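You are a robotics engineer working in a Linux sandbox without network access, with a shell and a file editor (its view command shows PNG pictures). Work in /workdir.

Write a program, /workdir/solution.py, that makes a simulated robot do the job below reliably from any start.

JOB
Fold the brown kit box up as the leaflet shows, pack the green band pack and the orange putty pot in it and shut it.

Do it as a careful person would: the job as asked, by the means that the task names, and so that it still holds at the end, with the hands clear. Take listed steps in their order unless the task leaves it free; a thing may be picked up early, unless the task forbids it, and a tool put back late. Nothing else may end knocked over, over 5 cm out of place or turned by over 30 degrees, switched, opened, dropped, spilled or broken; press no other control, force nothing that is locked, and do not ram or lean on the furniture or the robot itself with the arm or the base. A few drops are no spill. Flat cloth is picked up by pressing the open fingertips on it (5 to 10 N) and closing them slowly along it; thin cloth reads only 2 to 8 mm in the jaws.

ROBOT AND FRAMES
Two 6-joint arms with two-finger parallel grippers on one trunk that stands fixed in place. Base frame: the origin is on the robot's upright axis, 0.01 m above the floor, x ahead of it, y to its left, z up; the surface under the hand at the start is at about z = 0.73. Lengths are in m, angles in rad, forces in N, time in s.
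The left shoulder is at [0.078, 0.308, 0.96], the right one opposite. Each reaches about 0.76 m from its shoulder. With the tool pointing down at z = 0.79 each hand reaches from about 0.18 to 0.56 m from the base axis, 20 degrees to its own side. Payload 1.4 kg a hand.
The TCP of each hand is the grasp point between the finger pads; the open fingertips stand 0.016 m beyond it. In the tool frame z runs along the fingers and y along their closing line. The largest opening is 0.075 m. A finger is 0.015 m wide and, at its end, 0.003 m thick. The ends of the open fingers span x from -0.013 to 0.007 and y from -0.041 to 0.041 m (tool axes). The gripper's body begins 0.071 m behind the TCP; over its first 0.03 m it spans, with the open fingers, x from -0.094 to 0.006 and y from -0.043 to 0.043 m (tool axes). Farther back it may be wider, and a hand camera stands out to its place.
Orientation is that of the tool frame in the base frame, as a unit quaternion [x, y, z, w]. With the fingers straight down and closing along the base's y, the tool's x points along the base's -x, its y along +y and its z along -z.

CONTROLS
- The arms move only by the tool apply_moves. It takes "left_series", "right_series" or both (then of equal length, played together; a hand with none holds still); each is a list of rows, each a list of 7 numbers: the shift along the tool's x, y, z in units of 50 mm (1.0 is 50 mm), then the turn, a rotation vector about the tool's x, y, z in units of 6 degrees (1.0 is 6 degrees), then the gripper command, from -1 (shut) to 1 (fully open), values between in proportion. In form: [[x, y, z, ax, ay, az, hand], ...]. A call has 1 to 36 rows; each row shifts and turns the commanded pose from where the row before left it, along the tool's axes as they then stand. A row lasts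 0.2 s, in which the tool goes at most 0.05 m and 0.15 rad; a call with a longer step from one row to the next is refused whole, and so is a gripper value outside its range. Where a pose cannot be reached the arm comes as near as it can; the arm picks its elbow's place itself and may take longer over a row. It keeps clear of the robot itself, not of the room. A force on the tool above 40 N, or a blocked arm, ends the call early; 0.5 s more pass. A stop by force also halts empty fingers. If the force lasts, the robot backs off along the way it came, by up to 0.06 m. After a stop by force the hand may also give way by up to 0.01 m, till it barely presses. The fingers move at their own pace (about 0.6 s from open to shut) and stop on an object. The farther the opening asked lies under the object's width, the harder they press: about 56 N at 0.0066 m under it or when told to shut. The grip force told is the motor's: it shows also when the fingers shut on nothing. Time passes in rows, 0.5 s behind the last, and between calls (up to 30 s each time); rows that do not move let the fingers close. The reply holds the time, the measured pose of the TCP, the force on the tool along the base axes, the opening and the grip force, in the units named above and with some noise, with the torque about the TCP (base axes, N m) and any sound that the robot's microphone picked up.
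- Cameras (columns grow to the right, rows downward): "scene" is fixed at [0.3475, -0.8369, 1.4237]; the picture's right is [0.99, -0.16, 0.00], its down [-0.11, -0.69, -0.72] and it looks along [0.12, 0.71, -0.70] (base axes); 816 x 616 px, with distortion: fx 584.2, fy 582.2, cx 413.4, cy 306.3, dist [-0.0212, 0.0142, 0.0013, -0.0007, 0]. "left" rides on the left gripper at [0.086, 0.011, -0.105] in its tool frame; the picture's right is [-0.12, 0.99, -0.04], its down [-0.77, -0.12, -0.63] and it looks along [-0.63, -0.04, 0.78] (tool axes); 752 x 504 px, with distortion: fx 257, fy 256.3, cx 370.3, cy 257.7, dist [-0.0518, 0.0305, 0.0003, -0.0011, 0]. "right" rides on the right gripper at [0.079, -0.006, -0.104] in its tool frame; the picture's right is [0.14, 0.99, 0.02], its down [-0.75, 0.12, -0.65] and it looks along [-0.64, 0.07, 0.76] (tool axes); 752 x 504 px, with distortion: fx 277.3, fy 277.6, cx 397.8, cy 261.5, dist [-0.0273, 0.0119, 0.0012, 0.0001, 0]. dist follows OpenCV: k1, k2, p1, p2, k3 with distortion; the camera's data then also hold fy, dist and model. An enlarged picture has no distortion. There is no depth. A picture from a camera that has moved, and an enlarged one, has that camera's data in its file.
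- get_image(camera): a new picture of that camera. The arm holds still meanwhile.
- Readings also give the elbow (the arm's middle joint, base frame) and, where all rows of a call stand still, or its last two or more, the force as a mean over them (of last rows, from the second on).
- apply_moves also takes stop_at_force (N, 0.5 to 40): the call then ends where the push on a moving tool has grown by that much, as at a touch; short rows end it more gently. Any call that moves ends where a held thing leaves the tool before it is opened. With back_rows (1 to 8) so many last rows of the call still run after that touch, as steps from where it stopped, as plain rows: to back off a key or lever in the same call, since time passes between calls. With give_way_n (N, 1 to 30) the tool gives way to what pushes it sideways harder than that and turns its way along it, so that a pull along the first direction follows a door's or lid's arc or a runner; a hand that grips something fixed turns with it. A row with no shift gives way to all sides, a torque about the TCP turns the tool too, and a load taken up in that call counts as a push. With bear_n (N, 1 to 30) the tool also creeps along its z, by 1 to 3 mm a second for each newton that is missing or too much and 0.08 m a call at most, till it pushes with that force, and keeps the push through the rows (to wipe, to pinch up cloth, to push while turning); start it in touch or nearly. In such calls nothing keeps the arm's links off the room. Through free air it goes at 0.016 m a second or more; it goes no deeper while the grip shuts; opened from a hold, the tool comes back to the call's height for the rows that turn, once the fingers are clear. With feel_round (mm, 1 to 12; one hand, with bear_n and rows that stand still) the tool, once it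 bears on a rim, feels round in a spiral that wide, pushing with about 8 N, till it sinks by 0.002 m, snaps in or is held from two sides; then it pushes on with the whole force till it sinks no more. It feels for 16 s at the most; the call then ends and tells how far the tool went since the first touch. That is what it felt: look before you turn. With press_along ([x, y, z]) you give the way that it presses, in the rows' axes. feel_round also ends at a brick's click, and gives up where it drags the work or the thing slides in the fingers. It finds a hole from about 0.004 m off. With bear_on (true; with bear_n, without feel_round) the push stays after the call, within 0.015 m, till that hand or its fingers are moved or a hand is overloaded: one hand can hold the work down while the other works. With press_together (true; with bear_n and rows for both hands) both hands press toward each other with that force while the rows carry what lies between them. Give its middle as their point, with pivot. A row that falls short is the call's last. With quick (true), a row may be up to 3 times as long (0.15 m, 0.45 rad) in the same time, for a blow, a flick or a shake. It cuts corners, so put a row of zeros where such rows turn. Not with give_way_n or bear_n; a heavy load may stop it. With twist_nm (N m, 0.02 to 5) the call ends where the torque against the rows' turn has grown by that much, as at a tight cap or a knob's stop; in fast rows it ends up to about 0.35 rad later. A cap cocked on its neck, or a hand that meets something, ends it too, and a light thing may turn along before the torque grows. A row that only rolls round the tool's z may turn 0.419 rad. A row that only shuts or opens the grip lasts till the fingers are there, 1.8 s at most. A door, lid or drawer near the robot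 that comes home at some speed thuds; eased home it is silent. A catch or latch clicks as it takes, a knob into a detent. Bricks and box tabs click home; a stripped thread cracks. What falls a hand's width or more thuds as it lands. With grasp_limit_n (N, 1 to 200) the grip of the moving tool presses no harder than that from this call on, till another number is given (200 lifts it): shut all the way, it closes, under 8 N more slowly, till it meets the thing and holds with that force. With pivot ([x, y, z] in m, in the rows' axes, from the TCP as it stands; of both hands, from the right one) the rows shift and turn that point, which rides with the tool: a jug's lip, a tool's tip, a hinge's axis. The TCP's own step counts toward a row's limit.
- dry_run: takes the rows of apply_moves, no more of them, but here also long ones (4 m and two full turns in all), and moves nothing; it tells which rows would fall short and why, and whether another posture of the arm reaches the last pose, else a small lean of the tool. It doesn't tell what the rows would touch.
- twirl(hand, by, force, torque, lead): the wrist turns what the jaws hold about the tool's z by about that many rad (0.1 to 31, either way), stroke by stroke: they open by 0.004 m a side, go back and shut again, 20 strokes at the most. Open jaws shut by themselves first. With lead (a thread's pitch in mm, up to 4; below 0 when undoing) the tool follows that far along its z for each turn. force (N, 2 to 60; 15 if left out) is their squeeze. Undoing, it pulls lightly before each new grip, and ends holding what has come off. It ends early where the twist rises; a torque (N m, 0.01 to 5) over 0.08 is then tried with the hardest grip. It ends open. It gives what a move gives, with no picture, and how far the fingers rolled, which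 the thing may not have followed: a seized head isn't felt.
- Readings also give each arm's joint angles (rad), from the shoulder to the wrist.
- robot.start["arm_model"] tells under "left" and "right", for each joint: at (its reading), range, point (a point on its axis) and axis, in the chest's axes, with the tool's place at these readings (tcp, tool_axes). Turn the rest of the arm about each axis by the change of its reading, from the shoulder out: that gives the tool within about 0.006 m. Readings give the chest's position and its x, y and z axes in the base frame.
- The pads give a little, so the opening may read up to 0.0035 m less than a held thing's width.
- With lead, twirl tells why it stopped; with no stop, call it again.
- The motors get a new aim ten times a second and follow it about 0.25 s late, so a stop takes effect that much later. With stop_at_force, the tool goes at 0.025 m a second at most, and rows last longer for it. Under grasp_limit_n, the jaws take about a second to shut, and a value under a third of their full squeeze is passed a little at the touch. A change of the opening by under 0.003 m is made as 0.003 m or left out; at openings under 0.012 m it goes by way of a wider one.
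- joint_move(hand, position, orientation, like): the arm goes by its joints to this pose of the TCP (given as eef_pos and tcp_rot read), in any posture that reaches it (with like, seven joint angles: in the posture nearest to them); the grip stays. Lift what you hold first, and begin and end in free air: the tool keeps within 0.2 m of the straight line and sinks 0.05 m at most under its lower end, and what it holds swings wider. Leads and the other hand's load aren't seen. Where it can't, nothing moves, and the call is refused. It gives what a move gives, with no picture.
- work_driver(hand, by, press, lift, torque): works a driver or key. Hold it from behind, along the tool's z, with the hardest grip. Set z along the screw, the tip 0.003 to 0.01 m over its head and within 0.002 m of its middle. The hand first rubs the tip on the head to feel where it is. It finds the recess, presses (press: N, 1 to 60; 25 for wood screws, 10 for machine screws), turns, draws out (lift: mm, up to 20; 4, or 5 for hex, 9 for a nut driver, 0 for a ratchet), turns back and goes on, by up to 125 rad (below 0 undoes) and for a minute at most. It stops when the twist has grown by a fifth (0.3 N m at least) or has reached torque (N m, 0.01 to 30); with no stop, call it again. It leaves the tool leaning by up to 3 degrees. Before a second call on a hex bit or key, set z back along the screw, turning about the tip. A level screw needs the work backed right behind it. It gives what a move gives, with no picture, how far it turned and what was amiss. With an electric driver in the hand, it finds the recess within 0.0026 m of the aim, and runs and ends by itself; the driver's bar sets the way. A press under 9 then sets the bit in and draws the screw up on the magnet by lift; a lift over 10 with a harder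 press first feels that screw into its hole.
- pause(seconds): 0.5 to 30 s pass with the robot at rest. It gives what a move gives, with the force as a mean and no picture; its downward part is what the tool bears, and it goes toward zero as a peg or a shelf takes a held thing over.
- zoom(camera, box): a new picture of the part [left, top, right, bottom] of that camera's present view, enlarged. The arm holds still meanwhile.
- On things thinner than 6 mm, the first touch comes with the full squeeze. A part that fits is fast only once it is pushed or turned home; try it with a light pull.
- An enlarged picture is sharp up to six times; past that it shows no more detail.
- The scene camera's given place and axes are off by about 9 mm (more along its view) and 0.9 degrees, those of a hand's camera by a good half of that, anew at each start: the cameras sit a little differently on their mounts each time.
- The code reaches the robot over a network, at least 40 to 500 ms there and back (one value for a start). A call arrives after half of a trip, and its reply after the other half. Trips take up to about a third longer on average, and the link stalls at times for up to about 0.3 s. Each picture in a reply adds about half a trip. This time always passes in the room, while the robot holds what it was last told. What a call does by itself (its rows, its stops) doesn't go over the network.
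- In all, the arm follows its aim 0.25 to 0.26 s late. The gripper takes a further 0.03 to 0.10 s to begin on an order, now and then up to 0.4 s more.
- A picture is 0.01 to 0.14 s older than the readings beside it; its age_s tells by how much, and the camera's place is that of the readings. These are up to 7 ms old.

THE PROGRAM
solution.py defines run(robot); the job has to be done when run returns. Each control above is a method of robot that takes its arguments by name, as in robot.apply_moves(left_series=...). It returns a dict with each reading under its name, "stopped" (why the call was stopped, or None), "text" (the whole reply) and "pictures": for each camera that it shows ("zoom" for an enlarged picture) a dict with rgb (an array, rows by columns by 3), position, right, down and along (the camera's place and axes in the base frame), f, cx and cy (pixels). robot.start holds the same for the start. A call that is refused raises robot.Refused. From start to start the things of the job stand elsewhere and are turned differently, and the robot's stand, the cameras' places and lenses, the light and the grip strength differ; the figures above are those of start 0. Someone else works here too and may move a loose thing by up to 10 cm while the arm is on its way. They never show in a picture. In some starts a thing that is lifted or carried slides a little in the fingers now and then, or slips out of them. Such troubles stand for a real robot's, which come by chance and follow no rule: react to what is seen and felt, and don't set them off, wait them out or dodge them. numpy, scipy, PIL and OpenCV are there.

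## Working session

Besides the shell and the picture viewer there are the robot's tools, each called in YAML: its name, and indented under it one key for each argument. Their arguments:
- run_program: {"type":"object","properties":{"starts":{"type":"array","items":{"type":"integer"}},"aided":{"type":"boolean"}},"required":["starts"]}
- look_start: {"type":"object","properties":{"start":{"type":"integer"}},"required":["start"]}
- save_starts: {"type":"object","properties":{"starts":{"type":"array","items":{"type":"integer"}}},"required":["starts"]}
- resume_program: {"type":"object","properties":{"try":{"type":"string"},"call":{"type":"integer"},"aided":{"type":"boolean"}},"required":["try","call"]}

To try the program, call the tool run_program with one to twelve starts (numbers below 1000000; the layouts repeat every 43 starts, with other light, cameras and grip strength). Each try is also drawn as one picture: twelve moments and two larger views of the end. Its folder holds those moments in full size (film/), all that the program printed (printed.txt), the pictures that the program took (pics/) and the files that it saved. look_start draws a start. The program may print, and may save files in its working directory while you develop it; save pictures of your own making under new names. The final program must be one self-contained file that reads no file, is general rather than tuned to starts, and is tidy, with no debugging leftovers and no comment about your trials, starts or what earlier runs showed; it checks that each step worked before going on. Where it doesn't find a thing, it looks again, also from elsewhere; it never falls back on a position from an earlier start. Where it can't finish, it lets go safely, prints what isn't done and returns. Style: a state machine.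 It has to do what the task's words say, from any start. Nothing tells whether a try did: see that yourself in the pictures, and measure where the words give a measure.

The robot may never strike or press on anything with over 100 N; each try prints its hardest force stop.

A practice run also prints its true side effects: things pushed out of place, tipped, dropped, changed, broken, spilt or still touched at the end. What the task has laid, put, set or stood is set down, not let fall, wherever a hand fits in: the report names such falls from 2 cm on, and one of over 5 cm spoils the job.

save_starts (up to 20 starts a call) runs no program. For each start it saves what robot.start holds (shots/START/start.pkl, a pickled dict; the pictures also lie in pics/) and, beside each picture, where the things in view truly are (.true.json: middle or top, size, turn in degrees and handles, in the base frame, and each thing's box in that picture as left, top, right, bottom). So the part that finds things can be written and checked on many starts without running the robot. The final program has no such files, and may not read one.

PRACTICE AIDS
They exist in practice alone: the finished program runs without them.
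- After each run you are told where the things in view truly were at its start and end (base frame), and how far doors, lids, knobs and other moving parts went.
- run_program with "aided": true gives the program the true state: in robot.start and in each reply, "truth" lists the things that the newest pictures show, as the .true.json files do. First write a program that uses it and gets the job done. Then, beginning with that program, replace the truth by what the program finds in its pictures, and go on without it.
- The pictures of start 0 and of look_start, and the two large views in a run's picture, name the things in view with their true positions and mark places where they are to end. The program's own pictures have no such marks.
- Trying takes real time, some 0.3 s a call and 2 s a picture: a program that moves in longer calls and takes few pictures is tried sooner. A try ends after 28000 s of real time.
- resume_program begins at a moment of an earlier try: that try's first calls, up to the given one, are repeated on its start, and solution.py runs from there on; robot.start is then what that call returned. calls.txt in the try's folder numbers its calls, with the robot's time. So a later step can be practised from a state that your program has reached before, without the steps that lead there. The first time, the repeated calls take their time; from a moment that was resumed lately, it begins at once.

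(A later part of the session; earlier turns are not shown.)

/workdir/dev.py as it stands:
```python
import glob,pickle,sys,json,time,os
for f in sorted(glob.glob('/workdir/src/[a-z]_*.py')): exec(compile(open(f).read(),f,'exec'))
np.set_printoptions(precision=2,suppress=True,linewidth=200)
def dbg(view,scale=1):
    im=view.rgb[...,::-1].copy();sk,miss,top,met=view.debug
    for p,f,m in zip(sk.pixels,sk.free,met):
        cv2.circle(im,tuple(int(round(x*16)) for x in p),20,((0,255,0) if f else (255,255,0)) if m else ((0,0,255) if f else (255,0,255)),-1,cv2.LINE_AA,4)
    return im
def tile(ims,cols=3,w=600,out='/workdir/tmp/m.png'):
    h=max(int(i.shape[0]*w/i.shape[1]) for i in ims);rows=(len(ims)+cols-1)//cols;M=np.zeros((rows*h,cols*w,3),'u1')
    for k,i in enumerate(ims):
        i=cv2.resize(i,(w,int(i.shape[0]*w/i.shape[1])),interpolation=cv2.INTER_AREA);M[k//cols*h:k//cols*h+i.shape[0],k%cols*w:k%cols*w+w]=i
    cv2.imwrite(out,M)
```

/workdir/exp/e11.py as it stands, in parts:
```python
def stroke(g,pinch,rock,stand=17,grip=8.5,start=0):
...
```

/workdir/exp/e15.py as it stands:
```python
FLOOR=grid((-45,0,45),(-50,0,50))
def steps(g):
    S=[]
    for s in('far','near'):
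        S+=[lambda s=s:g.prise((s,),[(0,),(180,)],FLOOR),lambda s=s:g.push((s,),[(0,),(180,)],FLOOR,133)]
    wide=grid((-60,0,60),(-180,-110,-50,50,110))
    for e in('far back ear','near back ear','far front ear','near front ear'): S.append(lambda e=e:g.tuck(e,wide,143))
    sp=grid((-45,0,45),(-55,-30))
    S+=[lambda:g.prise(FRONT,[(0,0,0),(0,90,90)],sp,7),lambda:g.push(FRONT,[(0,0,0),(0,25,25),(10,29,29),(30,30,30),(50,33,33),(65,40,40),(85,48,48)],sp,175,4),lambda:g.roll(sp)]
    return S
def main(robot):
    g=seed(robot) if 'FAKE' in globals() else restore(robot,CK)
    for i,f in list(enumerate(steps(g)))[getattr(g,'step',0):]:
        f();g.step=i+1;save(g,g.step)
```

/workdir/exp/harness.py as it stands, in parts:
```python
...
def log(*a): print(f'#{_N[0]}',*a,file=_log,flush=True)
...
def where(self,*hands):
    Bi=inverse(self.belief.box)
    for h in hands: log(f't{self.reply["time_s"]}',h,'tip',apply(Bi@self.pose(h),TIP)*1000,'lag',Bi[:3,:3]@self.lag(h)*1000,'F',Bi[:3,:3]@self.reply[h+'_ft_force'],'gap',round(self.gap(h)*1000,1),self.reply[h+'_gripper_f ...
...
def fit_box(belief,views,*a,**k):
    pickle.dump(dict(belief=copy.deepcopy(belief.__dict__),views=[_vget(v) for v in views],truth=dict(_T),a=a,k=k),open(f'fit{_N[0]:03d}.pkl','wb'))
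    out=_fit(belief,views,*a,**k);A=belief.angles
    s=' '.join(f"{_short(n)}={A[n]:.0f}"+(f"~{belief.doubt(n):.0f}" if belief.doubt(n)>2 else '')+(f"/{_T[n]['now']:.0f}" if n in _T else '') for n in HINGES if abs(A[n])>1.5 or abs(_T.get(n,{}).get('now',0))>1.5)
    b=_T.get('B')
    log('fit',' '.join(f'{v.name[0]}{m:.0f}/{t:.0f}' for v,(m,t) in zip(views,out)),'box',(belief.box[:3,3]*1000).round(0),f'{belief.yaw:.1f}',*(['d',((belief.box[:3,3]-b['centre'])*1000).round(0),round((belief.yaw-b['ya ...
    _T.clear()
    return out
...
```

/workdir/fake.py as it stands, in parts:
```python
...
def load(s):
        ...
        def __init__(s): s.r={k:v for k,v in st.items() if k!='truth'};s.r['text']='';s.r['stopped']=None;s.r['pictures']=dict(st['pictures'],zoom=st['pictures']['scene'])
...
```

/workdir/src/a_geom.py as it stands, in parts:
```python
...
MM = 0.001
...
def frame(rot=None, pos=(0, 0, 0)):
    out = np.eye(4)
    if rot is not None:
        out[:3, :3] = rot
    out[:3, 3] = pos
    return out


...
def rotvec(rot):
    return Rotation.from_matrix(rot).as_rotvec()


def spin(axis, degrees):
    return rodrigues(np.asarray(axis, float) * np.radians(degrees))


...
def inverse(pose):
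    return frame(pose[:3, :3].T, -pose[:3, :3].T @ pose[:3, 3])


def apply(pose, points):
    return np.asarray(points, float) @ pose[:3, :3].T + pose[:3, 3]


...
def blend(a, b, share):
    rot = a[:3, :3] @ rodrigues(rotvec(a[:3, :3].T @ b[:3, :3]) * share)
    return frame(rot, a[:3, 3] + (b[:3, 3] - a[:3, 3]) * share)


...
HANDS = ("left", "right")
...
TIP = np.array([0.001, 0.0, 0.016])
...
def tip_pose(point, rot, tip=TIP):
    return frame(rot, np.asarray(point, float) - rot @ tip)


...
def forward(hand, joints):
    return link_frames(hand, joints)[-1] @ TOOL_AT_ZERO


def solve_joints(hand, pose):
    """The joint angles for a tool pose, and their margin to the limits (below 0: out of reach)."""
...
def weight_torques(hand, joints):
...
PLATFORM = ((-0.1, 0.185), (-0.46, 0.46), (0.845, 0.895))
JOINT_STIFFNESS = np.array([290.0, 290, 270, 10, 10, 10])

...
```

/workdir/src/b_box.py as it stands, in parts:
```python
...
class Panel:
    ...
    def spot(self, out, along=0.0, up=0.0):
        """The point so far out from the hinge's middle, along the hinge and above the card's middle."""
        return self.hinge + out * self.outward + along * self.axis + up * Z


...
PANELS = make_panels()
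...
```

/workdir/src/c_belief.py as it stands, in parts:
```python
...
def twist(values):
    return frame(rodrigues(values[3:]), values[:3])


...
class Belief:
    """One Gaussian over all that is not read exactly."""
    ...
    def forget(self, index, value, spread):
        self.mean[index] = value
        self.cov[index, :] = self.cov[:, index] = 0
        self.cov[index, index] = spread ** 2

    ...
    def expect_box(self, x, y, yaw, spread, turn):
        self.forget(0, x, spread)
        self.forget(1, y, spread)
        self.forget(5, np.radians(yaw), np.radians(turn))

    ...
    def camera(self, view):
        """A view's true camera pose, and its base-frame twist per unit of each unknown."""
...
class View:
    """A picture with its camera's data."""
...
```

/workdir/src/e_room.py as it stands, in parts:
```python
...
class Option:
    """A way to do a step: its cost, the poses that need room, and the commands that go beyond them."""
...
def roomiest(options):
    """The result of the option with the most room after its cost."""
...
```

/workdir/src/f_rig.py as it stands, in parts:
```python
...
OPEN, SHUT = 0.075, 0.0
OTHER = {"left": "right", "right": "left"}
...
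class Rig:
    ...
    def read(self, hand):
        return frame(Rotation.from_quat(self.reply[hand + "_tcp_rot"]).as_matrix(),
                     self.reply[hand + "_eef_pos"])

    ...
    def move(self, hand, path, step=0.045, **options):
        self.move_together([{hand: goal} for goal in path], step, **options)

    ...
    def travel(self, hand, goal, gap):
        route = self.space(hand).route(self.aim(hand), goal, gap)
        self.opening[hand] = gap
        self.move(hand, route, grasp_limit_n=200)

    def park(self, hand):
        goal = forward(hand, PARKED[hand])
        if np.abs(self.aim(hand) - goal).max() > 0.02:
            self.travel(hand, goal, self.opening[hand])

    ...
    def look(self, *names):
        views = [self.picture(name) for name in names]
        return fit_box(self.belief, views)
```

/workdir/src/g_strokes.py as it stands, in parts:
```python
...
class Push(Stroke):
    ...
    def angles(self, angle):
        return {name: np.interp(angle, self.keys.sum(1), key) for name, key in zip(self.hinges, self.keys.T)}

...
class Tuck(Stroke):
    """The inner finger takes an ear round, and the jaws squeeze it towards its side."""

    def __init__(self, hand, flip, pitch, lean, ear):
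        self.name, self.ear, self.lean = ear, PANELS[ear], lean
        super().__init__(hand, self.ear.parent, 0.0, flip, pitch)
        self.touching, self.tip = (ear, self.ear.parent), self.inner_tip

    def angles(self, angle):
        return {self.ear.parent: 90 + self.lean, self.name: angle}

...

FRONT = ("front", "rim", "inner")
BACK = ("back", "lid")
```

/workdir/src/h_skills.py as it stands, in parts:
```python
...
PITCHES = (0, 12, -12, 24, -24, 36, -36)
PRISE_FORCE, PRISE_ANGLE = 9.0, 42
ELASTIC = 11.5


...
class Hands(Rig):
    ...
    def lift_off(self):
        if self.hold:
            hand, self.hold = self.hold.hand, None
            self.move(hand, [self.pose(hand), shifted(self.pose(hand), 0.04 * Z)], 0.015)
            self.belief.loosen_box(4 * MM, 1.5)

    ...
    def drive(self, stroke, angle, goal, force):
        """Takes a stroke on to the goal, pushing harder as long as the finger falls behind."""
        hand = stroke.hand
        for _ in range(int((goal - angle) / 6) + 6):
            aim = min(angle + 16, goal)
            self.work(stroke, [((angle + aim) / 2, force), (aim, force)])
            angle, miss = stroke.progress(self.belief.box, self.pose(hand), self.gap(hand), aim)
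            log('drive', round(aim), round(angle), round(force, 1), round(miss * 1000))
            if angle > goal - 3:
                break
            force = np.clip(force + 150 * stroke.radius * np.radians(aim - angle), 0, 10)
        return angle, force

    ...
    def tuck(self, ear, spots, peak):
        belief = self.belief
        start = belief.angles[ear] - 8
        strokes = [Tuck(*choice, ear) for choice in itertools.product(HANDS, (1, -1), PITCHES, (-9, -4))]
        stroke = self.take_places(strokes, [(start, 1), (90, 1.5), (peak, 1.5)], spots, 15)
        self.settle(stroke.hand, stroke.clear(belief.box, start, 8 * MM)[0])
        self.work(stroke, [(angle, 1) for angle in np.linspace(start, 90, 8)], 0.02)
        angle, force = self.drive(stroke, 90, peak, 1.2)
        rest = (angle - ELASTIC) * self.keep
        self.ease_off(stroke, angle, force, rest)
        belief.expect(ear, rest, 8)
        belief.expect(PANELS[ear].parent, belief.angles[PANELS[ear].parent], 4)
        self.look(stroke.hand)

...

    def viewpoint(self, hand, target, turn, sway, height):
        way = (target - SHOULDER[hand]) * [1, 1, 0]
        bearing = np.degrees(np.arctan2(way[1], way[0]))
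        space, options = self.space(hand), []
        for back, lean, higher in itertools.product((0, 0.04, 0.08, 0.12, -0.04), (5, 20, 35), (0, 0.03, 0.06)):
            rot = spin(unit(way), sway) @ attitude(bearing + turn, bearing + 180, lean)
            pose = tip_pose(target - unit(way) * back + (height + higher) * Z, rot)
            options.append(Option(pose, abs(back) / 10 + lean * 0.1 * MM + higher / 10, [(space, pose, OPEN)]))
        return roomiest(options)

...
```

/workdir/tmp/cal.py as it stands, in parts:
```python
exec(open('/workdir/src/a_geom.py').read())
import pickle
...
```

```bash
cd /workdir && cat > L <<'EOF'
#!/usr/bin/env python3
"""compact log: ./L [rundir-prefix] [from-call] [to-call]"""
import sys,glob,re
a=sys.argv[1:]
d=sorted(glob.glob('/workdir/runs/'+(a[0] if a and a[0]!='.' else '')+'*'))[-1]
lo=int(a[1]) if len(a)>1 else 0;hi=int(a[2]) if len(a)>2 else 1e9
out=[];n=0
for l in open(d+'/log.txt').read().split('\n'):
    m=re.match(r'#(\d+) (.*)',l)
    if m: n=int(m[1])
    if not lo<=n<=hi or re.match(r'\s*[~^]+$',l) or l.startswith('    '): continue
    l=re.sub(r'\s+',' ',l).replace('[ ','[').replace(' ]',']').replace('. ',' ').replace('.]',']')
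    if m and m[2].startswith('drive') and out and ' drive' in out[-1]: out[-1]+=' |'+m[2][5:]
    elif l.startswith(' File'): out[-1]+=' >'+l.split(' in ')[-1]+':'+l.split('line ')[1].split(',')[0]
    else: out.append(l[:260])
print(d);print('\n'.join(out))
EOF
chmod +x L; ./L
```

```text
/workdir/runs/026_start0
#15 Traceback (most recent call last): >run:1428 >main:1455 ><lambda>:1446 >prise:1278 >take_places:1203 >hold_options:1174
AttributeError: 'Hands' object has no attribute 'hold' Did you mean: 'holder'?
```

```bash
cd /workdir && echo "Rig.hold=None" >> exp/harness.py && ./mk exp/e15.py 016_start0/ck015.pkl
```

```text
(no output)
```

resume_program:
  try: "016_start0"
  call: 15
  aided: true

```text
start 0: the program ran to its end; ended at 314 s after 156 calls; force stops 0; side effects: kit box is still touched; picture: runs/027_start0/film.png
truly, at the start (base frame, m): brown kit box middle [0.387, -0.178, 0.732], turned -168.0 degrees; green band pack middle [0.556, 0.026, 0.749], turned 94.0 degrees; brown kit box inside top [0.388, -0.18, 0.733], turned -168.0 degrees; orange putty pot middle [0.591, -0.101, 0.752], turned 96.0 degrees; blue lead middle [0.452, 0.393, 0.743]; brown kit box right side middle [0.272, -0.202, 0.732], turned to -0.0 degrees (shut 90.0, open 0.0); red lead middle [0.452, 0.361, 0.743]; brown kit box back wall middle [0.409, -0.284, 0.732], turned to 0.0 degrees (shut 90.0, open 0.0); brown kit box right back ear middle [0.294, -0.307, 0.732], turned to -0.0 degrees (shut 90.0, open 0.0); black lead middle [0.453, 0.33, 0.743]; brown kit box front wall middle [0.366, -0.072, 0.732], turned to 0.1 degrees (shut 90.0, open 0.0); brown kit box right front ear middle [0.25, -0.097, 0.732], turned to 0.1 degrees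 (shut 90.0, open 0.0); blue plug middle [0.223, 0.39, 0.747], turned 90.0 degrees; red plug middle [0.224, 0.359, 0.747], turned -88.0 degrees; yellow lead middle [0.453, 0.299, 0.743]; brown kit box wall top middle [0.36, -0.043, 0.732], turned to 0.0 degrees (shut 90.0, open 0.0)
truly, at the end (base frame, m): brown kit box middle [0.391, -0.177, 0.732], turned -165.0 degrees; green band pack middle [0.556, 0.026, 0.749], turned 94.0 degrees; brown kit box inside top [0.391, -0.178, 0.733], turned -165.0 degrees; orange putty pot middle [0.591, -0.101, 0.752], turned 96.0 degrees; brown kit box left front ear middle [0.459, -0.048, 0.757], turned to 0.6 degrees (shut 90.0, open 0.0); brown kit box right side middle [0.294, -0.202, 0.757], turned to 72.5 degrees (shut 90.0, open 0.0); brown kit box right front ear middle [0.267, -0.097, 0.757], turned to 0.1 degrees (shut 90.0, open 0.0); brown kit box front wall middle [0.363, -0.072, 0.732], turned to 0.0 degrees (shut 90.0, open 0.0); brown kit box wall top middle [0.356, -0.043, 0.732], turned to 0.1 degrees (shut 90.0, open 0.0); brown kit box left side middle [0.487, -0.152, 0.757], turned to 73.0 degrees (shut 90.0, open 0.0); brown kit box inner wall middle [0.349, -0.014, 0.732], turned to -0.0 degrees (shut 90.0, open 0.0); brown kit box right back ear middle [0.341, -0.273, 0.766], turned to 84.6 degrees (shut 90.0, open 0.0); kit goods board middle [0.57, -0.02, 0.735], turned -80.0 degrees; brown kit box back wall middle [0.418, -0.281, 0.732], turned to 0.0 degrees (shut 90.0, open 0.0); brown kit box left back ear middle [0.51, -0.257, 0.758], turned to 7.2 degrees (shut 90.0, open 0.0); suction unit middle [0.324, 0.179, 0.789], turned -179.0 degrees
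truly, parts that move: brown kit box right side turns from 90 (shut) to 0 (open) degrees: -0 at the start, -0 to 129.5 on the way, 72.5 at the end; brown kit box back wall turns from 90 (shut) to 0 (open) degrees: 0 at the start, -4.6 to 0.1 on the way, 0 at the end; brown kit box right back ear turns from 90 (shut) to 0 (open) degrees: -0 at the start, -0 to 145.9 on the way, 84.6 at the end; brown kit box front wall turns from 90 (shut) to 0 (open) degrees: 0.1 at the start, 0 to 1.1 on the way, 0 at the end; brown kit box right front ear turns from 90 (shut) to 0 (open) degrees: 0.1 at the start, 0.1 to 0.1 on the way, 0.1 at the end; brown kit box wall top turns from 90 (shut) to 0 (open) degrees: 0 at the start, 0 to 0.1 on the way, 0.1 at the end; brown kit box left side turns from 90 (shut) to 0 (open) degrees: -0 at the start, -0 to 126.8 on the way, 73 at the end; brown kit box left front ear turns from 90 (shut) to 0 (open) degrees: 0 at the start, -4.2 to 0.6 on the way, 0.6 at the end
```

```bash
cd /workdir && ./L
```

```text
/workdir/runs/027_start0
#15 roomiest -13.0 Prise right far along 0.0 flip 1 pitch 12 lean -7 gap 0.04 Hold left [-45 0 0] lean [7.9 36] x [0.7 0.5]
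#19 fit l124/131 box [372 -176 732] 12.2 d [-15 2 -0] 0 
#25 t64.4 left tip [-47.4 -7.2 3.4] lag [0.5 -1.9 4.9] F [-2.4 6.4 6.6] gap 0.0 43.8 tilt [7.4 36.3]
#25 felt 0.9
#26 t67.5 left tip [-53 6.3 -6.7] lag [21.8 -86.7 50.8] F [1.6 -7.8 21.9] gap 0.0 43.0 tilt [8.2 34.6]
#28 fit r113/113 box [375 -177 732] 12.1 d [-13 2 -0] 0 
#35 t80.6 right tip [130.7 5.9 -1.8] lag [-0.6 -0.2 4] F [-6.6 -2 6.8] gap 39.9 0.2 tilt [6.9 -12.1]
#35 felt 3.3
#36 t83.0 right tip [114.9 7.3 -0.3] lag [58.2 6.1 -3.6] F [14.3 -0.5 3.4] gap 41.0 5.8 tilt [7.8 -12.3]
#38 t89.7 right tip [107.2 6.2 32.7] lag [54.6 6.4 -3.1] F [12.8 0.6 2] gap 41.0 5.8 tilt [7 -12.1]
#39 t89.7 far=36.7
#42 fit r116/118 box [378 -178 731] 12.1 d [-9 1 -1] 1 far=15~3/14
#42 CHECKPOINT 1
#42 roomiest -6.3 Push right far along 0.0 flip 1 pitch 12 lean -7 gap 0.04 Hold left [-45 0 0] lean [7.9 36] x [0.7 0.5]
#44 fit r106/106 box [377 -179 731] 12.0 d [-10 0 -1] 1 far=14/14
#47 t102.4 right tip [88.8 7.9 37.6] lag [22.7 0.9 -2.2] F [9.1 0.6 -0.5] gap 40.3 2.4 tilt [8.2 -13.1]
#48 t102.4 far=62.0
#49 drive 76 81 3.4 3 | 97 101 2.9 4 | 117 124 2.5 3 | 133 135 1.8 5
#53 t111.8 right tip [42.4 9.2 32.7] lag [7.1 5.8 2] F [6.3 -1.3 2.9] gap 40.3 0.6 tilt [7.6 -13]
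#54 t111.8 far=126.8
#57 fit r101/105 box [372 -177 731] 12.4 d [-15 1 -1] 1 far=73/73
#57 CHECKPOINT 2
#57 roomiest -33.2 Prise right near along -0.03 flip -1 pitch -24 lean -7 gap 0.075 Hold left [45 0 0] lean [-19.9 31] x [-0.6 0.5]
#61 fit l93/112 box [375 -179 729] 12.7 d [-12 -1 -3] 1 far=73/73
#68 t135.2 left tip [50.4 -7.8 3.3] lag [-0.3 -2 6] F [-3.1 7.5 7.7] gap 0.0 43.2 tilt [-20.1 31.6]
#68 felt 1.5
#69 t138.1 left tip [42.6 3 -6.6] lag [35 -82.6 53.7] F [-0.2 -2.3 22.4] gap 0.0 43.2 tilt [-18.9 29.9]
#71 fit r110/110 box [373 -176 733] 11.6 d [-15 3 1] 1 far=73/73
#74 t144.8 right tip [-113.8 -25.7 2.6] lag [-3.5 -0.7 -1.7] F [-1.5 -7.3 13.8] gap 74.9 0.0 tilt [-5.5 -23.3]
#74 felt 1.0
#75 t147.1 right tip [-104.3 -27.2 4.2] lag [-56.1 13.7 -10.1] F [-16.9 -2.2 9.7] gap 74.9 0.8 tilt [-6 -23]
#77 t153.7 right tip [-88.8 -29.4 35] lag [-45.6 11.6 -10.8] F [-11.6 -1.1 -1] gap 74.9 0.8 tilt [-7.1 -22.2]
#78 t153.7 near=33.6 far=72.7
#81 fit r113/113 box [372 -174 732] 13.8 d [-21 2 0] 0 near=16~3/15 far=73/73
#81 CHECKPOINT 3
#81 roomiest -40.2 Push right near along -0.06 flip -1 pitch -24 lean -7 gap 0.04 Hold left [45 0 0] lean [-19.9 31] x [-0.6 0.5]
#83 fit r109/110 box [372 -175 732] 14.0 d [-21 1 0] 0 near=15/15 far=73/73
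#86 t169.6 right tip [-97.7 -57.3 32.8] lag [-25.6 0.7 -9.2] F [-8.8 -4.1 -0.3] gap 40.7 3.4 tilt [-5.5 -23.1]
#87 t169.6 near=53.8 far=72.7
#88 drive 76 77 3.4 3 | 93 96 3.3 2 | 112 114 3.0 2 | 130 132 2.8 2
#92 t179.0 right tip [-44.1 -57.5 32.7] lag [-10.2 3.5 -0.6] F [-6.1 0.8 3.7] gap 40.3 1.3 tilt [-7.1 -23]
#93 t179.0 near=129.5 far=72.6
#96 fit r96/96 box [374 -174 733] 13.7 d [-19 1 1] 0 near=75/74 far=73/73
#96 CHECKPOINT 4
#96 roomiest -7.3 Tuck right far along 0.0 flip 1 pitch 0 lean -4 gap Hold left [0 50 0] lean [-6.2 10.2] x [0.7 0.7]
#100 fit l141/142 box [375 -171 733] 13.0 d [-17 4 1] 0 near=75/74 far=72/73
#106 t201.1 left tip [-3 45.8 1.7] lag [1.8 2.7 6] F [-1.2 4.4 7] gap 0.0 43.3 tilt [-7 9.8]
#106 felt -0.5
#107 t202.6 left tip [-3.9 48.4 -1.4] lag [20.8 -14 18.4] F [-1.2 3.2 16.4] gap 0.0 42.9 tilt [-6.8 9.7]
#109 fit r72/94 box [379 -177 733] 13.5 d [-13 -2 1] 1 near=75/74 far=73/73
#113 drive 106 66 1.2 19 | 82 68 5.2 19 | 84 71 6.6 20 | 87 80 7.9 19 | 96 92 8.6 22 | 108 104 9.0 27 | 120 160 9.4 14
#120 t226.9 right tip [118.4 -37.1 38.6] lag [3.1 -5.2 -3.3] F [6.5 -2.2 -1.3] gap 50.2 0.1 tilt [-3.2 -7.1]
#121 t226.9 near=74.3 far=99.2 fbe=7.8
#124 fit r121/122 box [374 -178 733] 14.4 d [-15 -4 1] 0 near=75/74 far=73/73 fbe=7/7
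#124 CHECKPOINT 5
#124 roomiest -5.8 Tuck right near along 0.0 flip -1 pitch 0 lean -4 gap Hold left [0 110 0] lean [-6.1 10.3] x [-1 -0]
#128 fit l149/154 box [377 -173 734] 14.9 d [-13 1 2] 1 near=76/74 far=73/73 fbe=8/7
#134 t249.5 left tip [5.1 110.3 0.7] lag [-1.2 1.3 4.6] F [-1.7 5.6 6.9] gap 0.0 42.5 tilt [-6 10.1]
#134 felt 1.0
#135 t250.8 left tip [5 113.8 -0.6] lag [-0.8 -21.5 14.4] F [0.8 -2.1 15.9] gap 0.0 43.5 tilt [-6.2 9.8]
#137 fit r78/98 box [374 -172 733] 14.5 d [-16 2 1] 0 near=74/74 far=73/73 fbe=8
#141 drive 106 112 1.2 2 | 128 131 0.6 2 | 143 143 0.3 5
#144 t266.5 right tip [-85.4 -50.1 31.2] lag [-1.7 -1.8 -1.2] F [-0.8 -1.4 -1.6] gap 27.7 0.7 tilt [-3.2 0.3]
#145 t266.5 near=81.4 nbe=145.9 far=72.9 fbe=7.2
#148 fit r110/113 box [373 -173 734] 14.5 d [-17 1 2] 0 near=73/72 nbe=86~6/85 far=73/73 fbe=8/7
#148 CHECKPOINT 6
#148 roomiest -20.4 Tuck right far along 0.0 flip 1 pitch 12 lean -4 gap Hold left [-60 50 0] lean [9.2 35.7] x [-0.1 0.8]
#152 fit l102/113 box [371 -175 734] 14.4 d [-19 -2 2] 0 near=73/72 nbe=85/85 far=73/73 fbe=8/7
#157 t288.4 left tip [-60.7 42.8 4.6] lag [0.6 -0 3.9] F [-1.2 6.5 8.4] gap 0.0 42.7 tilt [8.9 35.8]
#157 felt 0.0
#158 t290.3 left tip [-60.1 47.7 0.9] lag [3.5 -44.8 29] F [0.2 -3.1 13.9] gap 0.0 43.3 tilt [8.7 35.3]
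#160 fit r72/103 box [379 -172 734] 14.1 d [-12 5 2] -1 near=73/72 nbe=85/85 far=73/73 fbe=7/7
#164 drive 106 108 1.2 7 | 124 126 1.0 5 | 142 147 0.8 5
#167 t309.1 right tip [86.4 57.3 29.3] lag [1.3 -0.2 -3.7] F [-1.7 0.5 -1.6] gap 33.8 0.2 tilt [3 -11.5]
#168 t309.1 near=72.5 nbe=84.6 far=73.5 fbe=7.2
#171 fit r93/99 box [380 -171 734] 15.0 d [-11 6 2] 0 near=73/72 nbe=85/85 far=76/73 fbe=7/7
#171 CHECKPOINT 7
#171 Traceback (most recent call last): >run:1428 >main:1456 ><lambda>:1449 >tuck:1316 >take_places:1203 >roomiest_pair:818
<run_path>.Trouble: the hands have no room for the next step
```

```bash
cd /workdir && python3 - <<'EOF'
s=open('src/a_geom.py').read()
s=s.replace("[290.0, 290, 270, 10, 10, 10]","[290.0, 290, 270, 9.2, 9.2, 9.2]")
open('src/a_geom.py','w').write(s)
s=open('src/g_strokes.py').read()
s=s.replace('''    def __init__(self, hand, flip, pitch, lean, ear):
        self.name, self.ear, self.lean = ear, PANELS[ear], lean
''','''    def __init__(self, hand, flip, pitch, lean, ear, side_angle):
        self.name, self.ear, self.lean, self.side_angle = ear, PANELS[ear], lean, side_angle
''')
s=s.replace("return {self.ear.parent: 90 + self.lean, self.name: angle}","return {self.ear.parent: np.interp(angle, (0, 50), (self.side_angle, 90 + self.lean)), self.name: angle}")
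s=s.replace('''

FRONT = (''','''

class Grip(Stroke):
    """The jaws hold a wall upright by its faces."""

    def pose(self, box, out=0.0, up=0.0):
        return box @ tip_pose(self.base.spot(out, self.along, 26 * MM + up), self.upright)


FRONT = (''')
open('src/g_strokes.py','w').write(s)
s=open('src/h_skills.py').read()
s=s.replace("strokes = [Tuck(*choice, ear) for","strokes = [Tuck(*choice, ear, belief.angles[PANELS[ear].parent]) for")
s=s.replace('''        hand = stroke.hand
        for _ in range(int((goal''','''        hand, most = stroke.hand, 2.5 * force + 1
        for _ in range(int((goal''')
s=s.replace("np.radians(aim - angle), 0, 10)","np.radians(aim - angle), 0, most)").replace("if angle > goal - 3:","if angle > goal - 3 or miss > 0.4 * stroke.radius:")
s=s.replace('''    def viewpoint(''','''    def shift(self, walls, goal):
        """Slides the box to another place by one of its upright walls."""
        belief, options = self.belief, []
        self.lift_off()
        for hand, wall in itertools.product(HANDS, walls):
            places = [(self.space(hand, touching=[wall], beside=[], box=box), box) for box in (belief.box, goal)]
            for choice in itertools.product((0, 0.03, -0.03), (1, -1), PITCHES):
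                grip = Grip(hand, wall, *choice)
                options.append(Option(grip, grip.cost, [(space, grip.pose(box, 6 * MM, up), AJAR)
                                                        for space, box in places for up in (0, 0.045)]))
        grip = roomiest(options)
        hand = grip.hand
        self.park(OTHER[hand])
        self.travel(hand, grip.pose(belief.box, 6 * MM, 0.045), AJAR)
        self.look(hand)
        box = belief.box
        self.move(hand, [grip.pose(box, 6 * MM, 0.04), grip.pose(box, 6 * MM), (grip.pose(box), SHUT), SHUT],
                  0.015, grasp_limit_n=30)
        self.where(hand)
        self.move(hand, [grip.pose(blend(box, goal, share), 0, 2 * MM) for share in np.linspace(0, 1, 6)]
                  + [grip.pose(goal), (grip.pose(goal, 6 * MM), AJAR), AJAR, grip.pose(goal, 6 * MM, 0.06)], 0.012)
        belief.expect_box(*goal[:2, 3], np.degrees(rotvec(goal[:3, :3])[2]), 6 * MM, 3)
        self.look(hand, "scene")

    def viewpoint(''')
s=s.replace("ELASTIC = 11.5","ELASTIC = 11.5\nAJAR = 0.045")
open('src/h_skills.py','w').write(s)
s=open('exp/e15.py').read()
s=s.replace("    wide=","    S.append(lambda:g.shift(['near','far'],frame(spin(Z,8),(.405,-.172,g.belief.box[2,3]))))\n    wide=")
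open('exp/e15.py','w').write(s)
EOF
./mk exp/e15.py 027_start0/ck096.pkl; python3 fake.py 0
```

```text
0 cpu42 t469 n197 short0 -4 -8 -5 -0 -0 -0 -18 -27 -28 -34 0 -18 -0 -37 -49 -32 -68 -28
```

resume_program:
  try: "027_start0"
  call: 96
  aided: true

```text
start 0: the program ran to its end; ended at 365 s after 90 calls; force stops 0; side effects: kit box is still touched; picture: runs/028_start0/film.png
truly, at the start (base frame, m): brown kit box middle [0.387, -0.178, 0.732], turned -168.0 degrees; green band pack middle [0.556, 0.026, 0.749], turned 94.0 degrees; brown kit box inside top [0.388, -0.18, 0.733], turned -168.0 degrees; orange putty pot middle [0.591, -0.101, 0.752], turned 96.0 degrees; blue lead middle [0.452, 0.393, 0.743]; brown kit box right side middle [0.272, -0.202, 0.732], turned to -0.0 degrees (shut 90.0, open 0.0); red lead middle [0.452, 0.361, 0.743]; brown kit box back wall middle [0.409, -0.284, 0.732], turned to 0.0 degrees (shut 90.0, open 0.0); brown kit box right back ear middle [0.294, -0.307, 0.732], turned to -0.0 degrees (shut 90.0, open 0.0); black lead middle [0.453, 0.33, 0.743]; brown kit box front wall middle [0.366, -0.072, 0.732], turned to 0.1 degrees (shut 90.0, open 0.0); brown kit box right front ear middle [0.25, -0.097, 0.732], turned to 0.1 degrees (shut 90.0, open 0.0); blue plug middle [0.223, 0.39, 0.747], turned 90.0 degrees; red plug middle [0.224, 0.359, 0.747], turned -88.0 degrees; yellow lead middle [0.453, 0.299, 0.743]; brown kit box wall top middle [0.36, -0.043, 0.732], turned to 0.0 degrees (shut 90.0, open 0.0)
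truly, at the end (base frame, m): brown kit box middle [0.43, -0.175, 0.732], turned -171.0 degrees; green band pack middle [0.558, 0.027, 0.749], turned 94.0 degrees; brown kit box inside top [0.43, -0.177, 0.733], turned -171.0 degrees; orange putty pot middle [0.594, -0.101, 0.752], turned 96.0 degrees; brown kit box left side middle [0.528, -0.159, 0.757], turned to 72.0 degrees (shut 90.0, open 0.0); brown kit box right front ear middle [0.316, -0.085, 0.757], turned to 0.7 degrees (shut 90.0, open 0.0); brown kit box left front ear middle [0.512, -0.052, 0.757], turned to -1.5 degrees (shut 90.0, open 0.0); brown kit box front wall middle [0.412, -0.068, 0.732], turned to -0.0 degrees (shut 90.0, open 0.0); brown kit box wall top middle [0.408, -0.039, 0.732], turned to 0.0 degrees (shut 90.0, open 0.0); kit goods board middle [0.573, -0.019, 0.735], turned -80.0 degrees; brown kit box inner wall middle [0.403, -0.01, 0.732], turned to 0.1 degrees (shut 90.0, open 0.0); brown kit box right side middle [0.333, -0.191, 0.757], turned to 74.5 degrees (shut 90.0, open 0.0); brown kit box left back ear middle [0.546, -0.265, 0.757], turned to 0.9 degrees (shut 90.0, open 0.0); brown kit box back wall middle [0.448, -0.282, 0.732], turned to 0.1 degrees (shut 90.0, open 0.0); brown kit box right back ear middle [0.351, -0.297, 0.757], turned to 2.0 degrees (shut 90.0, open 0.0); suction unit middle [0.324, 0.179, 0.789], turned -179.0 degrees
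truly, parts that move: brown kit box right side turns from 90 (shut) to 0 (open) degrees: -0 at the start, -0 to 129.5 on the way, 74.5 at the end; brown kit box back wall turns from 90 (shut) to 0 (open) degrees: 0 at the start, -3.6 to 0.3 on the way, 0.1 at the end; brown kit box right back ear turns from 90 (shut) to 0 (open) degrees: -0 at the start, -0 to 16.5 on the way, 2 at the end; brown kit box front wall turns from 90 (shut) to 0 (open) degrees: 0.1 at the start, -1 to 1.6 on the way, -0 at the end; brown kit box right front ear turns from 90 (shut) to 0 (open) degrees: 0.1 at the start, -0.1 to 5.5 on the way, 0.7 at the end; brown kit box wall top turns from 90 (shut) to 0 (open) degrees: 0 at the start, 0 to 0.8 on the way, 0 at the end; brown kit box left side turns from 90 (shut) to 0 (open) degrees: -0 at the start, -0 to 126.8 on the way, 72 at the end; brown kit box left front ear turns from 90 (shut) to 0 (open) degrees: 0 at the start, -1.5 to 0 on the way, -1.5 at the end
```

```bash
cd /workdir && ./L | grep -v "gap 0.0 4"
```

```text
/workdir/runs/028_start0
#97 roomiest 0.0
#101 fit r104/106 box [375 -171 732] 13.8 d [-17 4 0] 1 near=75/74 far=73/73
#102 t201.6 right tip [-91.6 0.8 25.1] lag [-0.1 0.8 -0.9] F [-0.5 -0.4 1.6] gap 10.3 0.1 tilt [-0.1 -0.3]
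#105 fit r117/118 s266/285 box [407 -170 732] 8.5 d [-17 4 0] 0 near=75/75 far=72/72
#105 CHECKPOINT 5
#105 roomiest -23.0 Tuck right far along 0.0 flip -1 pitch 0 lean -4 gap Hold left [-60 110 0] lean [1.8 11.8] x [-1 0]
#109 fit l180/186 box [411 -173 732] 8.4 d [-13 1 0] 0 near=75/75 far=72/72
#115 felt -0.1
#118 fit r58/77 box [418 -176 733] 6.1 d [-6 -1 1] -2 near=75/74 far=72/72
#122 drive 106 92 1.2 17
#123 t247.1 right tip [103.2 -84.5 32] lag [14.3 -6 1.6] F [-1.3 -2.1 -0.2] gap 59.7 0.0 tilt [0.7 0.4]
#124 t247.1 lid=1.0 near=74.4 far=110.3 fbe=1.7
#127 fit r113/129 box [410 -185 733] 6.3 d [-10 -7 1] 0 near=75/74 far=72/73
#127 CHECKPOINT 6
#127 roomiest -0.3 Tuck right near along 0.0 flip 1 pitch 0 lean -9 gap Hold left [-60 110 0] lean [1.8 11.8] x [-1 0]
#129 fit r68/97 box [406 -180 733] 6.2 d [-14 -2 1] 0 near=75/74 far=72/73
#133 drive 106 87 1.2 12 | 103 93 3.1 14 | 109 112 4.0 18
#136 t271.7 right tip [-105.4 -80.2 27.3] lag [-9.8 -13.5 -2] F [-2.3 -5.8 2.9] gap 60.0 0.2 tilt [-5.3 -0.9]
#137 t271.7 lid=1.6 near=107.7 nbe=4.4 far=72.8 fbe=0.9
#140 fit r100/158 box [407 -176 733] 9.0 d [-19 -3 1] 0 near=77/74 nbe=3/3 far=73/73
#140 CHECKPOINT 7
#140 roomiest -35.2 Tuck right far along 0.0 flip 1 pitch 12 lean -4 gap Hold left [-60 110 0] lean [-7 9.6] x [-0.7 -0.7]
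#144 fit l115/128 box [411 -171 734] 8.4 d [-14 2 2] 0 near=75/74 nbe=3/3 far=73/73
#149 felt -0.0
#152 fit r107/143 box [430 -180 734] 6.5 d [4 -6 2] -1 near=74/74 nbe=3/3 far=71/73
#156 drive 106 108 1.2 4 | 124 129 1.0 6 | 143 143 0.5 5
#159 t314.4 right tip [81.5 57.6 28.3] lag [-1.6 -0.5 -5.1] F [1.5 0.6 -2.2] gap 33.4 0.0 tilt [4 -11.3]
#160 t314.4 near=74.5 nbe=3.3 far=72.0 ffe=-1.5 fbe=0.9
#163 fit r81/105 box [417 -171 734] 8.1 d [-9 3 2] 0 near=74/74 nbe=3/3 far=73/72
#163 CHECKPOINT 8
#163 roomiest -46.2 Tuck right near along 0.0 flip -1 pitch -24 lean -9 gap Hold left [60 50 0] lean [-15.1 20.1] x [-0.6 0.6]
#167 fit l85/109 box [412 -176 733] 7.9 d [-14 -2 1] 0 near=74/74 nbe=3/3 far=72/72 ffe=-2/-2
#172 felt -0.2
#175 fit r66/73 box [410 -168 734] 8.3 d [-16 6 2] 0 near=74/74 nbe=3/3 far=72/72 ffe=-2/-2
#179 drive 106 85 1.2 13 | 101 86 3.3 13 | 102 90 4.0 17
#182 t360.5 right tip [-106.3 91.4 30.8] lag [-12.4 12.1 5] F [-3.9 4.3 1.1] gap 60.0 0.1 tilt [-4.5 -23.7]
#183 t360.5 near=113.7 nfe=4.1 nbe=2.0 far=72.0 ffe=-1.5 fbe=0.9
#186 fit r76/86 box [412 -171 734] 9.3 d [-18 4 2] 0 near=77/74 nbe=2/2 far=72/72 ffe=-2/-2
#186 CHECKPOINT 9
#186 Traceback (most recent call last): >run:1460 >main:1489 ><lambda>:1484 >prise:1286 >take_places:1211 >roomiest_pair:818
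<run_path>.Trouble: the hands have no room for the next step
```

```bash
cd /workdir && cat >> dev.py <<'EOF'
def vset(d):
    v=View.__new__(View);d=dict(d);v.rgb=cv2.imdecode(d.pop('jpg'),1);v.hidden=cv2.imdecode(d.pop('hid'),0);v.__dict__.update(d);v.smooth=cv2.GaussianBlur(v.rgb.astype(np.float32),(0,0),0.8)+8;return v
def loadfit(f):
    d=pickle.load(open(f,'rb'));b=Belief.__new__(Belief);b.__dict__.update(d['belief']);return b,[vset(v) for v in d['views']],d
EOF
cat > tmp/sf.py <<'EOF'
import sys;sys.path.insert(0,'/workdir')
from dev import *
ims=[]
for a in sys.argv[1:]:
    r,n=a.split(':');b,V,d=loadfit(glob.glob(f'/workdir/runs/{r}*/fit{int(n):03d}.pkl')[0])
    print(a,b.box[:3,3]*1000,np.sqrt(np.diag(b.cov)[:6])*1000,fit_box(b,V),b.box[:3,3]*1000)
    ims+=[dbg(v) for v in V]
tile(ims,2,750)
EOF
python3 tmp/sf.py 028:118 028:152 028:129 028:140
```

```text
028:118 [ 411.48 -172.98  732.5 ] [ 4.    4.    2.67  0.97  0.97 26.18] [(np.float64(56.63202483137627), np.float64(78.37381351546061))] [ 418.42 -176.2   732.89]
028:152 [ 410.93 -170.56  733.52] [ 4.    4.    2.58  0.96  0.97 26.18] [(np.float64(114.52116019797563), np.float64(143.16760217173461))] [ 429.94 -179.82  734.08]
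028:129 [ 410.35 -184.96  733.18] [ 4.    4.    2.66  0.97  0.97 26.18] [(np.float64(66.79014709650656), np.float64(97.31720093429017))] [ 405.58 -179.58  732.93]
028:140 [ 405.63 -179.53  732.94] [ 4.    4.    2.64  0.97  0.97 26.18] [(np.float64(100.24257866006394), np.float64(152.84813284326168))] [ 408.21 -175.71  732.97]
```

View /workdir/tmp/m.png

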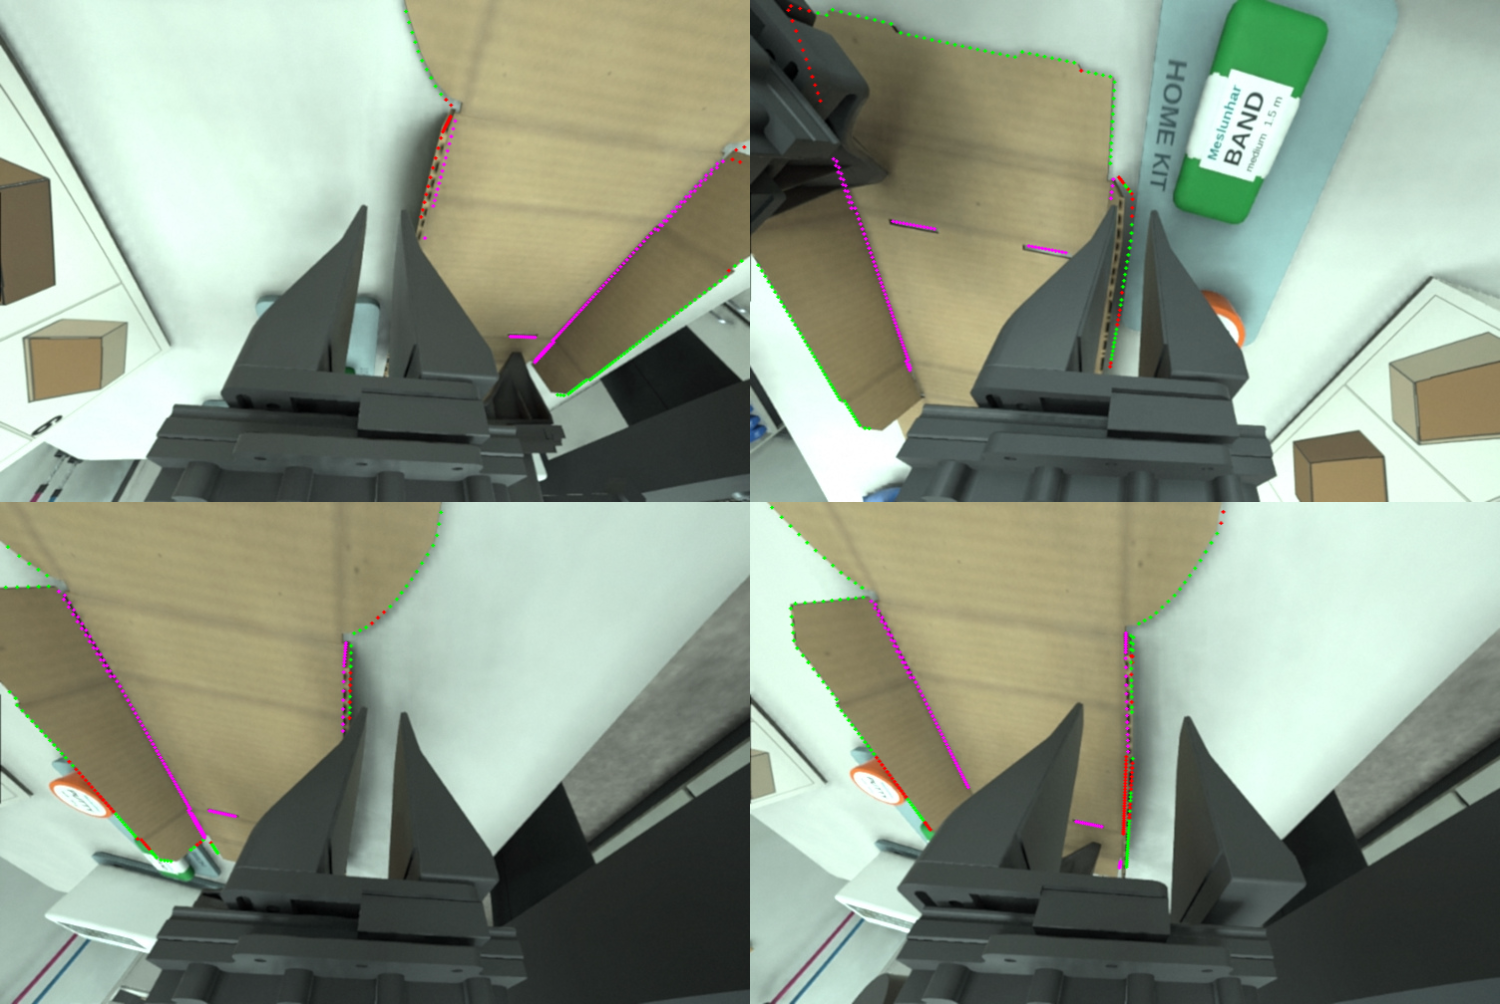

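```bash
cd /workdir && cat > tmp/am.py <<'EOF'
import sys;sys.path.insert(0,'/workdir')
from dev import *
import copy
out=[]
for f in sorted(sum([glob.glob(f'/workdir/runs/{r}/fit*.pkl') for r in sys.argv[2:]],[])):
    b,V,d=loadfit(f);v=V[0];T=d['truth']
    if v.name=='scene' or 'B' not in T: continue
    b.forget(0,b.mean[0],.008);b.forget(1,b.mean[1],.008);b.forget(2,b.mean[2],.005)
    for k in(3,4,5): b.forget(k,b.mean[k],.025)
    (m,t),=fit_box(b,[v],10)
    rel=inverse(b.box)@b.camera(v)[0]
    box=frame(spin(Z,T['B']['yaw']-180),T['B']['centre'])
    out.append((f[14:17]+f[-7:-4],v.name,v.read@inverse(b.mount[v.name]),b.mount[v.name],box@rel,m/t,box))
pickle.dump(out,open(sys.argv[1],'wb'));print(len(out))
EOF
cat > tmp/am2.py <<'EOF'
import sys;sys.path.insert(0,'/workdir')
from dev import *
from scipy.optimize import least_squares
D=pickle.load(open(sys.argv[1],'rb'))
for h in HANDS:
    S=[d for d in D if d[1]==h and d[5]>.72]
    Q=[solve_joints(h,d[2])[0] for d in S];W=[weight_torques(h,q) for q in Q]
    def res(p,mode):
        R=[]
        for d,q,w in zip(S,Q,W):
            qq=q+p[:6]+p[6:12]*w+(p[24:30]*np.tanh((w+p[30:36]*10)/.05) if mode&1 else 0)+(p[36:42]*q if mode&2 else 0)
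            tool=twist(p[18:24])@forward(h,qq);true=d[4]@inverse(d[3]@twist(p[12:18]))
            R.append(np.r_[(apply(true,TIP)-apply(tool,TIP))*1000,np.degrees(rotvec(true[:3,:3]@tool[:3,:3].T))*2])
        return np.r_[np.ravel(R),p/.03]
    for mode in range(4):
        r=least_squares(res,np.zeros(42),args=(mode,),loss='soft_l1',f_scale=2,max_nfev=15);R=r.fun[:-42].reshape(-1,6)
        print(h,len(S),mode,'rms',R.std(0),'max',abs(R).max(0));print('  off',np.degrees(r.x[:6]),'sag',np.degrees(r.x[7:11]),'play',np.degrees(r.x[25:29]),r.x[33:35]*10,'gain',r.x[36:]*100)
    if '-v' in sys.argv:
        for d,q,w,e in zip(S,Q,W,R):
            if abs(e).max()>4: print(d[0],q,w[3:5],e.round(0))
EOF
python3 tmp/am.py tmp/am0.pkl 016_start0 019_start0 021_start0 024_start0 027_start0 028_start0; python3 tmp/am2.py tmp/am0.pkl -v
```

```text
49
left 10 0 rms [1.54 1.08 1.12 0.36 0.41 0.9 ] max [2.74 3.05 2.14 0.72 0.81 1.7 ]
  off [ 0.07  0.65 -0.12  1.26 -0.08  0.55] sag [-0.09  0.22 -0.18  0.5 ] play [0. 0. 0. 0.] [0. 0.] gain [0. 0. 0. 0. 0. 0.]
left 10 1 rms [1.54 1.09 1.13 0.31 0.38 0.75] max [2.79 3.06 2.13 0.61 0.78 1.37]
  off [ 0.1   0.4  -0.03  0.64 -0.13  0.5 ] sag [-0.09  0.2  -0.09  0.03] play [ 0.4  -0.03  0.64  0.13] [0.   0.02] gain [0. 0. 0. 0. 0. 0.]
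left 10 2 rms [1.48 1.12 1.   0.34 0.28 0.41] max [2.45 3.23 2.11 0.6  0.62 0.79]
  off [-0.04  1.03  0.55  0.52 -0.29  0.51] sag [-0.21  0.3   0.21 -0.14] play [ 0.  0. -0.  0.] [-0. -0.] gain [-0.3  -0.37 -1.52  0.24 -0.9  -0.72]
left 10 3 rms [1.42 1.13 1.   0.33 0.27 0.42] max [2.49 3.28 2.13 0.57 0.65 0.8 ]
  off [-0.    0.73  0.36  0.28  0.01  0.49] sag [-0.25  0.27  0.18  0.04] play [ 0.73  0.36  0.28 -0.44] [0.   0.07] gain [-0.14 -0.31 -1.84  0.01 -1.57 -0.73]
right 38 0 rms [4.19 2.93 1.64 0.91 1.04 1.02] max [18.51 12.5   7.35  2.5   4.34  1.91]
  off [-0.27  2.67 -1.8   4.84  0.34  0.56] sag [0.02 0.12 0.28 2.3 ] play [0. 0. 0. 0.] [0. 0.] gain [0. 0. 0. 0. 0. 0.]
right 38 1 rms [4.24 2.96 1.67 0.79 1.07 1.  ] max [18.78 12.81  7.62  2.55  4.43  1.95]
  off [-0.27  0.77 -0.74  2.43  0.28  0.68] sag [ 0.04  0.1   0.47 -0.  ] play [ 0.77 -0.74  2.44  0.42] [-0.03  0.02] gain [0. 0. 0. 0. 0. 0.]
right 38 2 rms [3.76 2.84 1.49 0.72 1.07 1.18] max [17.14 10.85  5.98  2.28  5.13  2.52]
  off [-0.08  4.53  0.34  2.09  0.49  0.58] sag [-0.1  -0.23  1.84  0.44] play [ 0.  0.  0. -0.] [0. 0.] gain [-2.08 -1.4  -1.56  1.59 -0.7   0.18]
right 38 3 rms [4.04 2.81 1.61 0.55 1.13 1.16] max [18.54 11.13  6.63  2.06  5.21  2.52]
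  off [0.02 1.05 0.26 1.54 0.48 0.69] sag [-0.08 -0.14  1.18 -0.12] play [1.05 0.26 1.55 0.35] [-0.    0.03] gain [-2.04 -0.84 -1.5   0.64  0.47  0.18]
024047 [-0.12  1.37 -1.15  1.29 -0.   -0.25] [0.35 0.01] [-12.  11.  -2.  -0.  -1.   1.]
028118 [ 0.16  1.19 -0.91  1.29  0.01 -1.57] [0.28 0.02] [-4.  6.  2.  0. -3.  1.]
028140 [ 0.14  0.01  0.94  0.39  0.   -1.55] [0.61 0.02] [ 5. -3.  2.  0.  0.  1.]
028152 [ 0.37  1.27 -1.03  1.29  0.22  1.76] [ 0.34 -0.13] [-19.  10.   7.   2.  -5.   2.]
```

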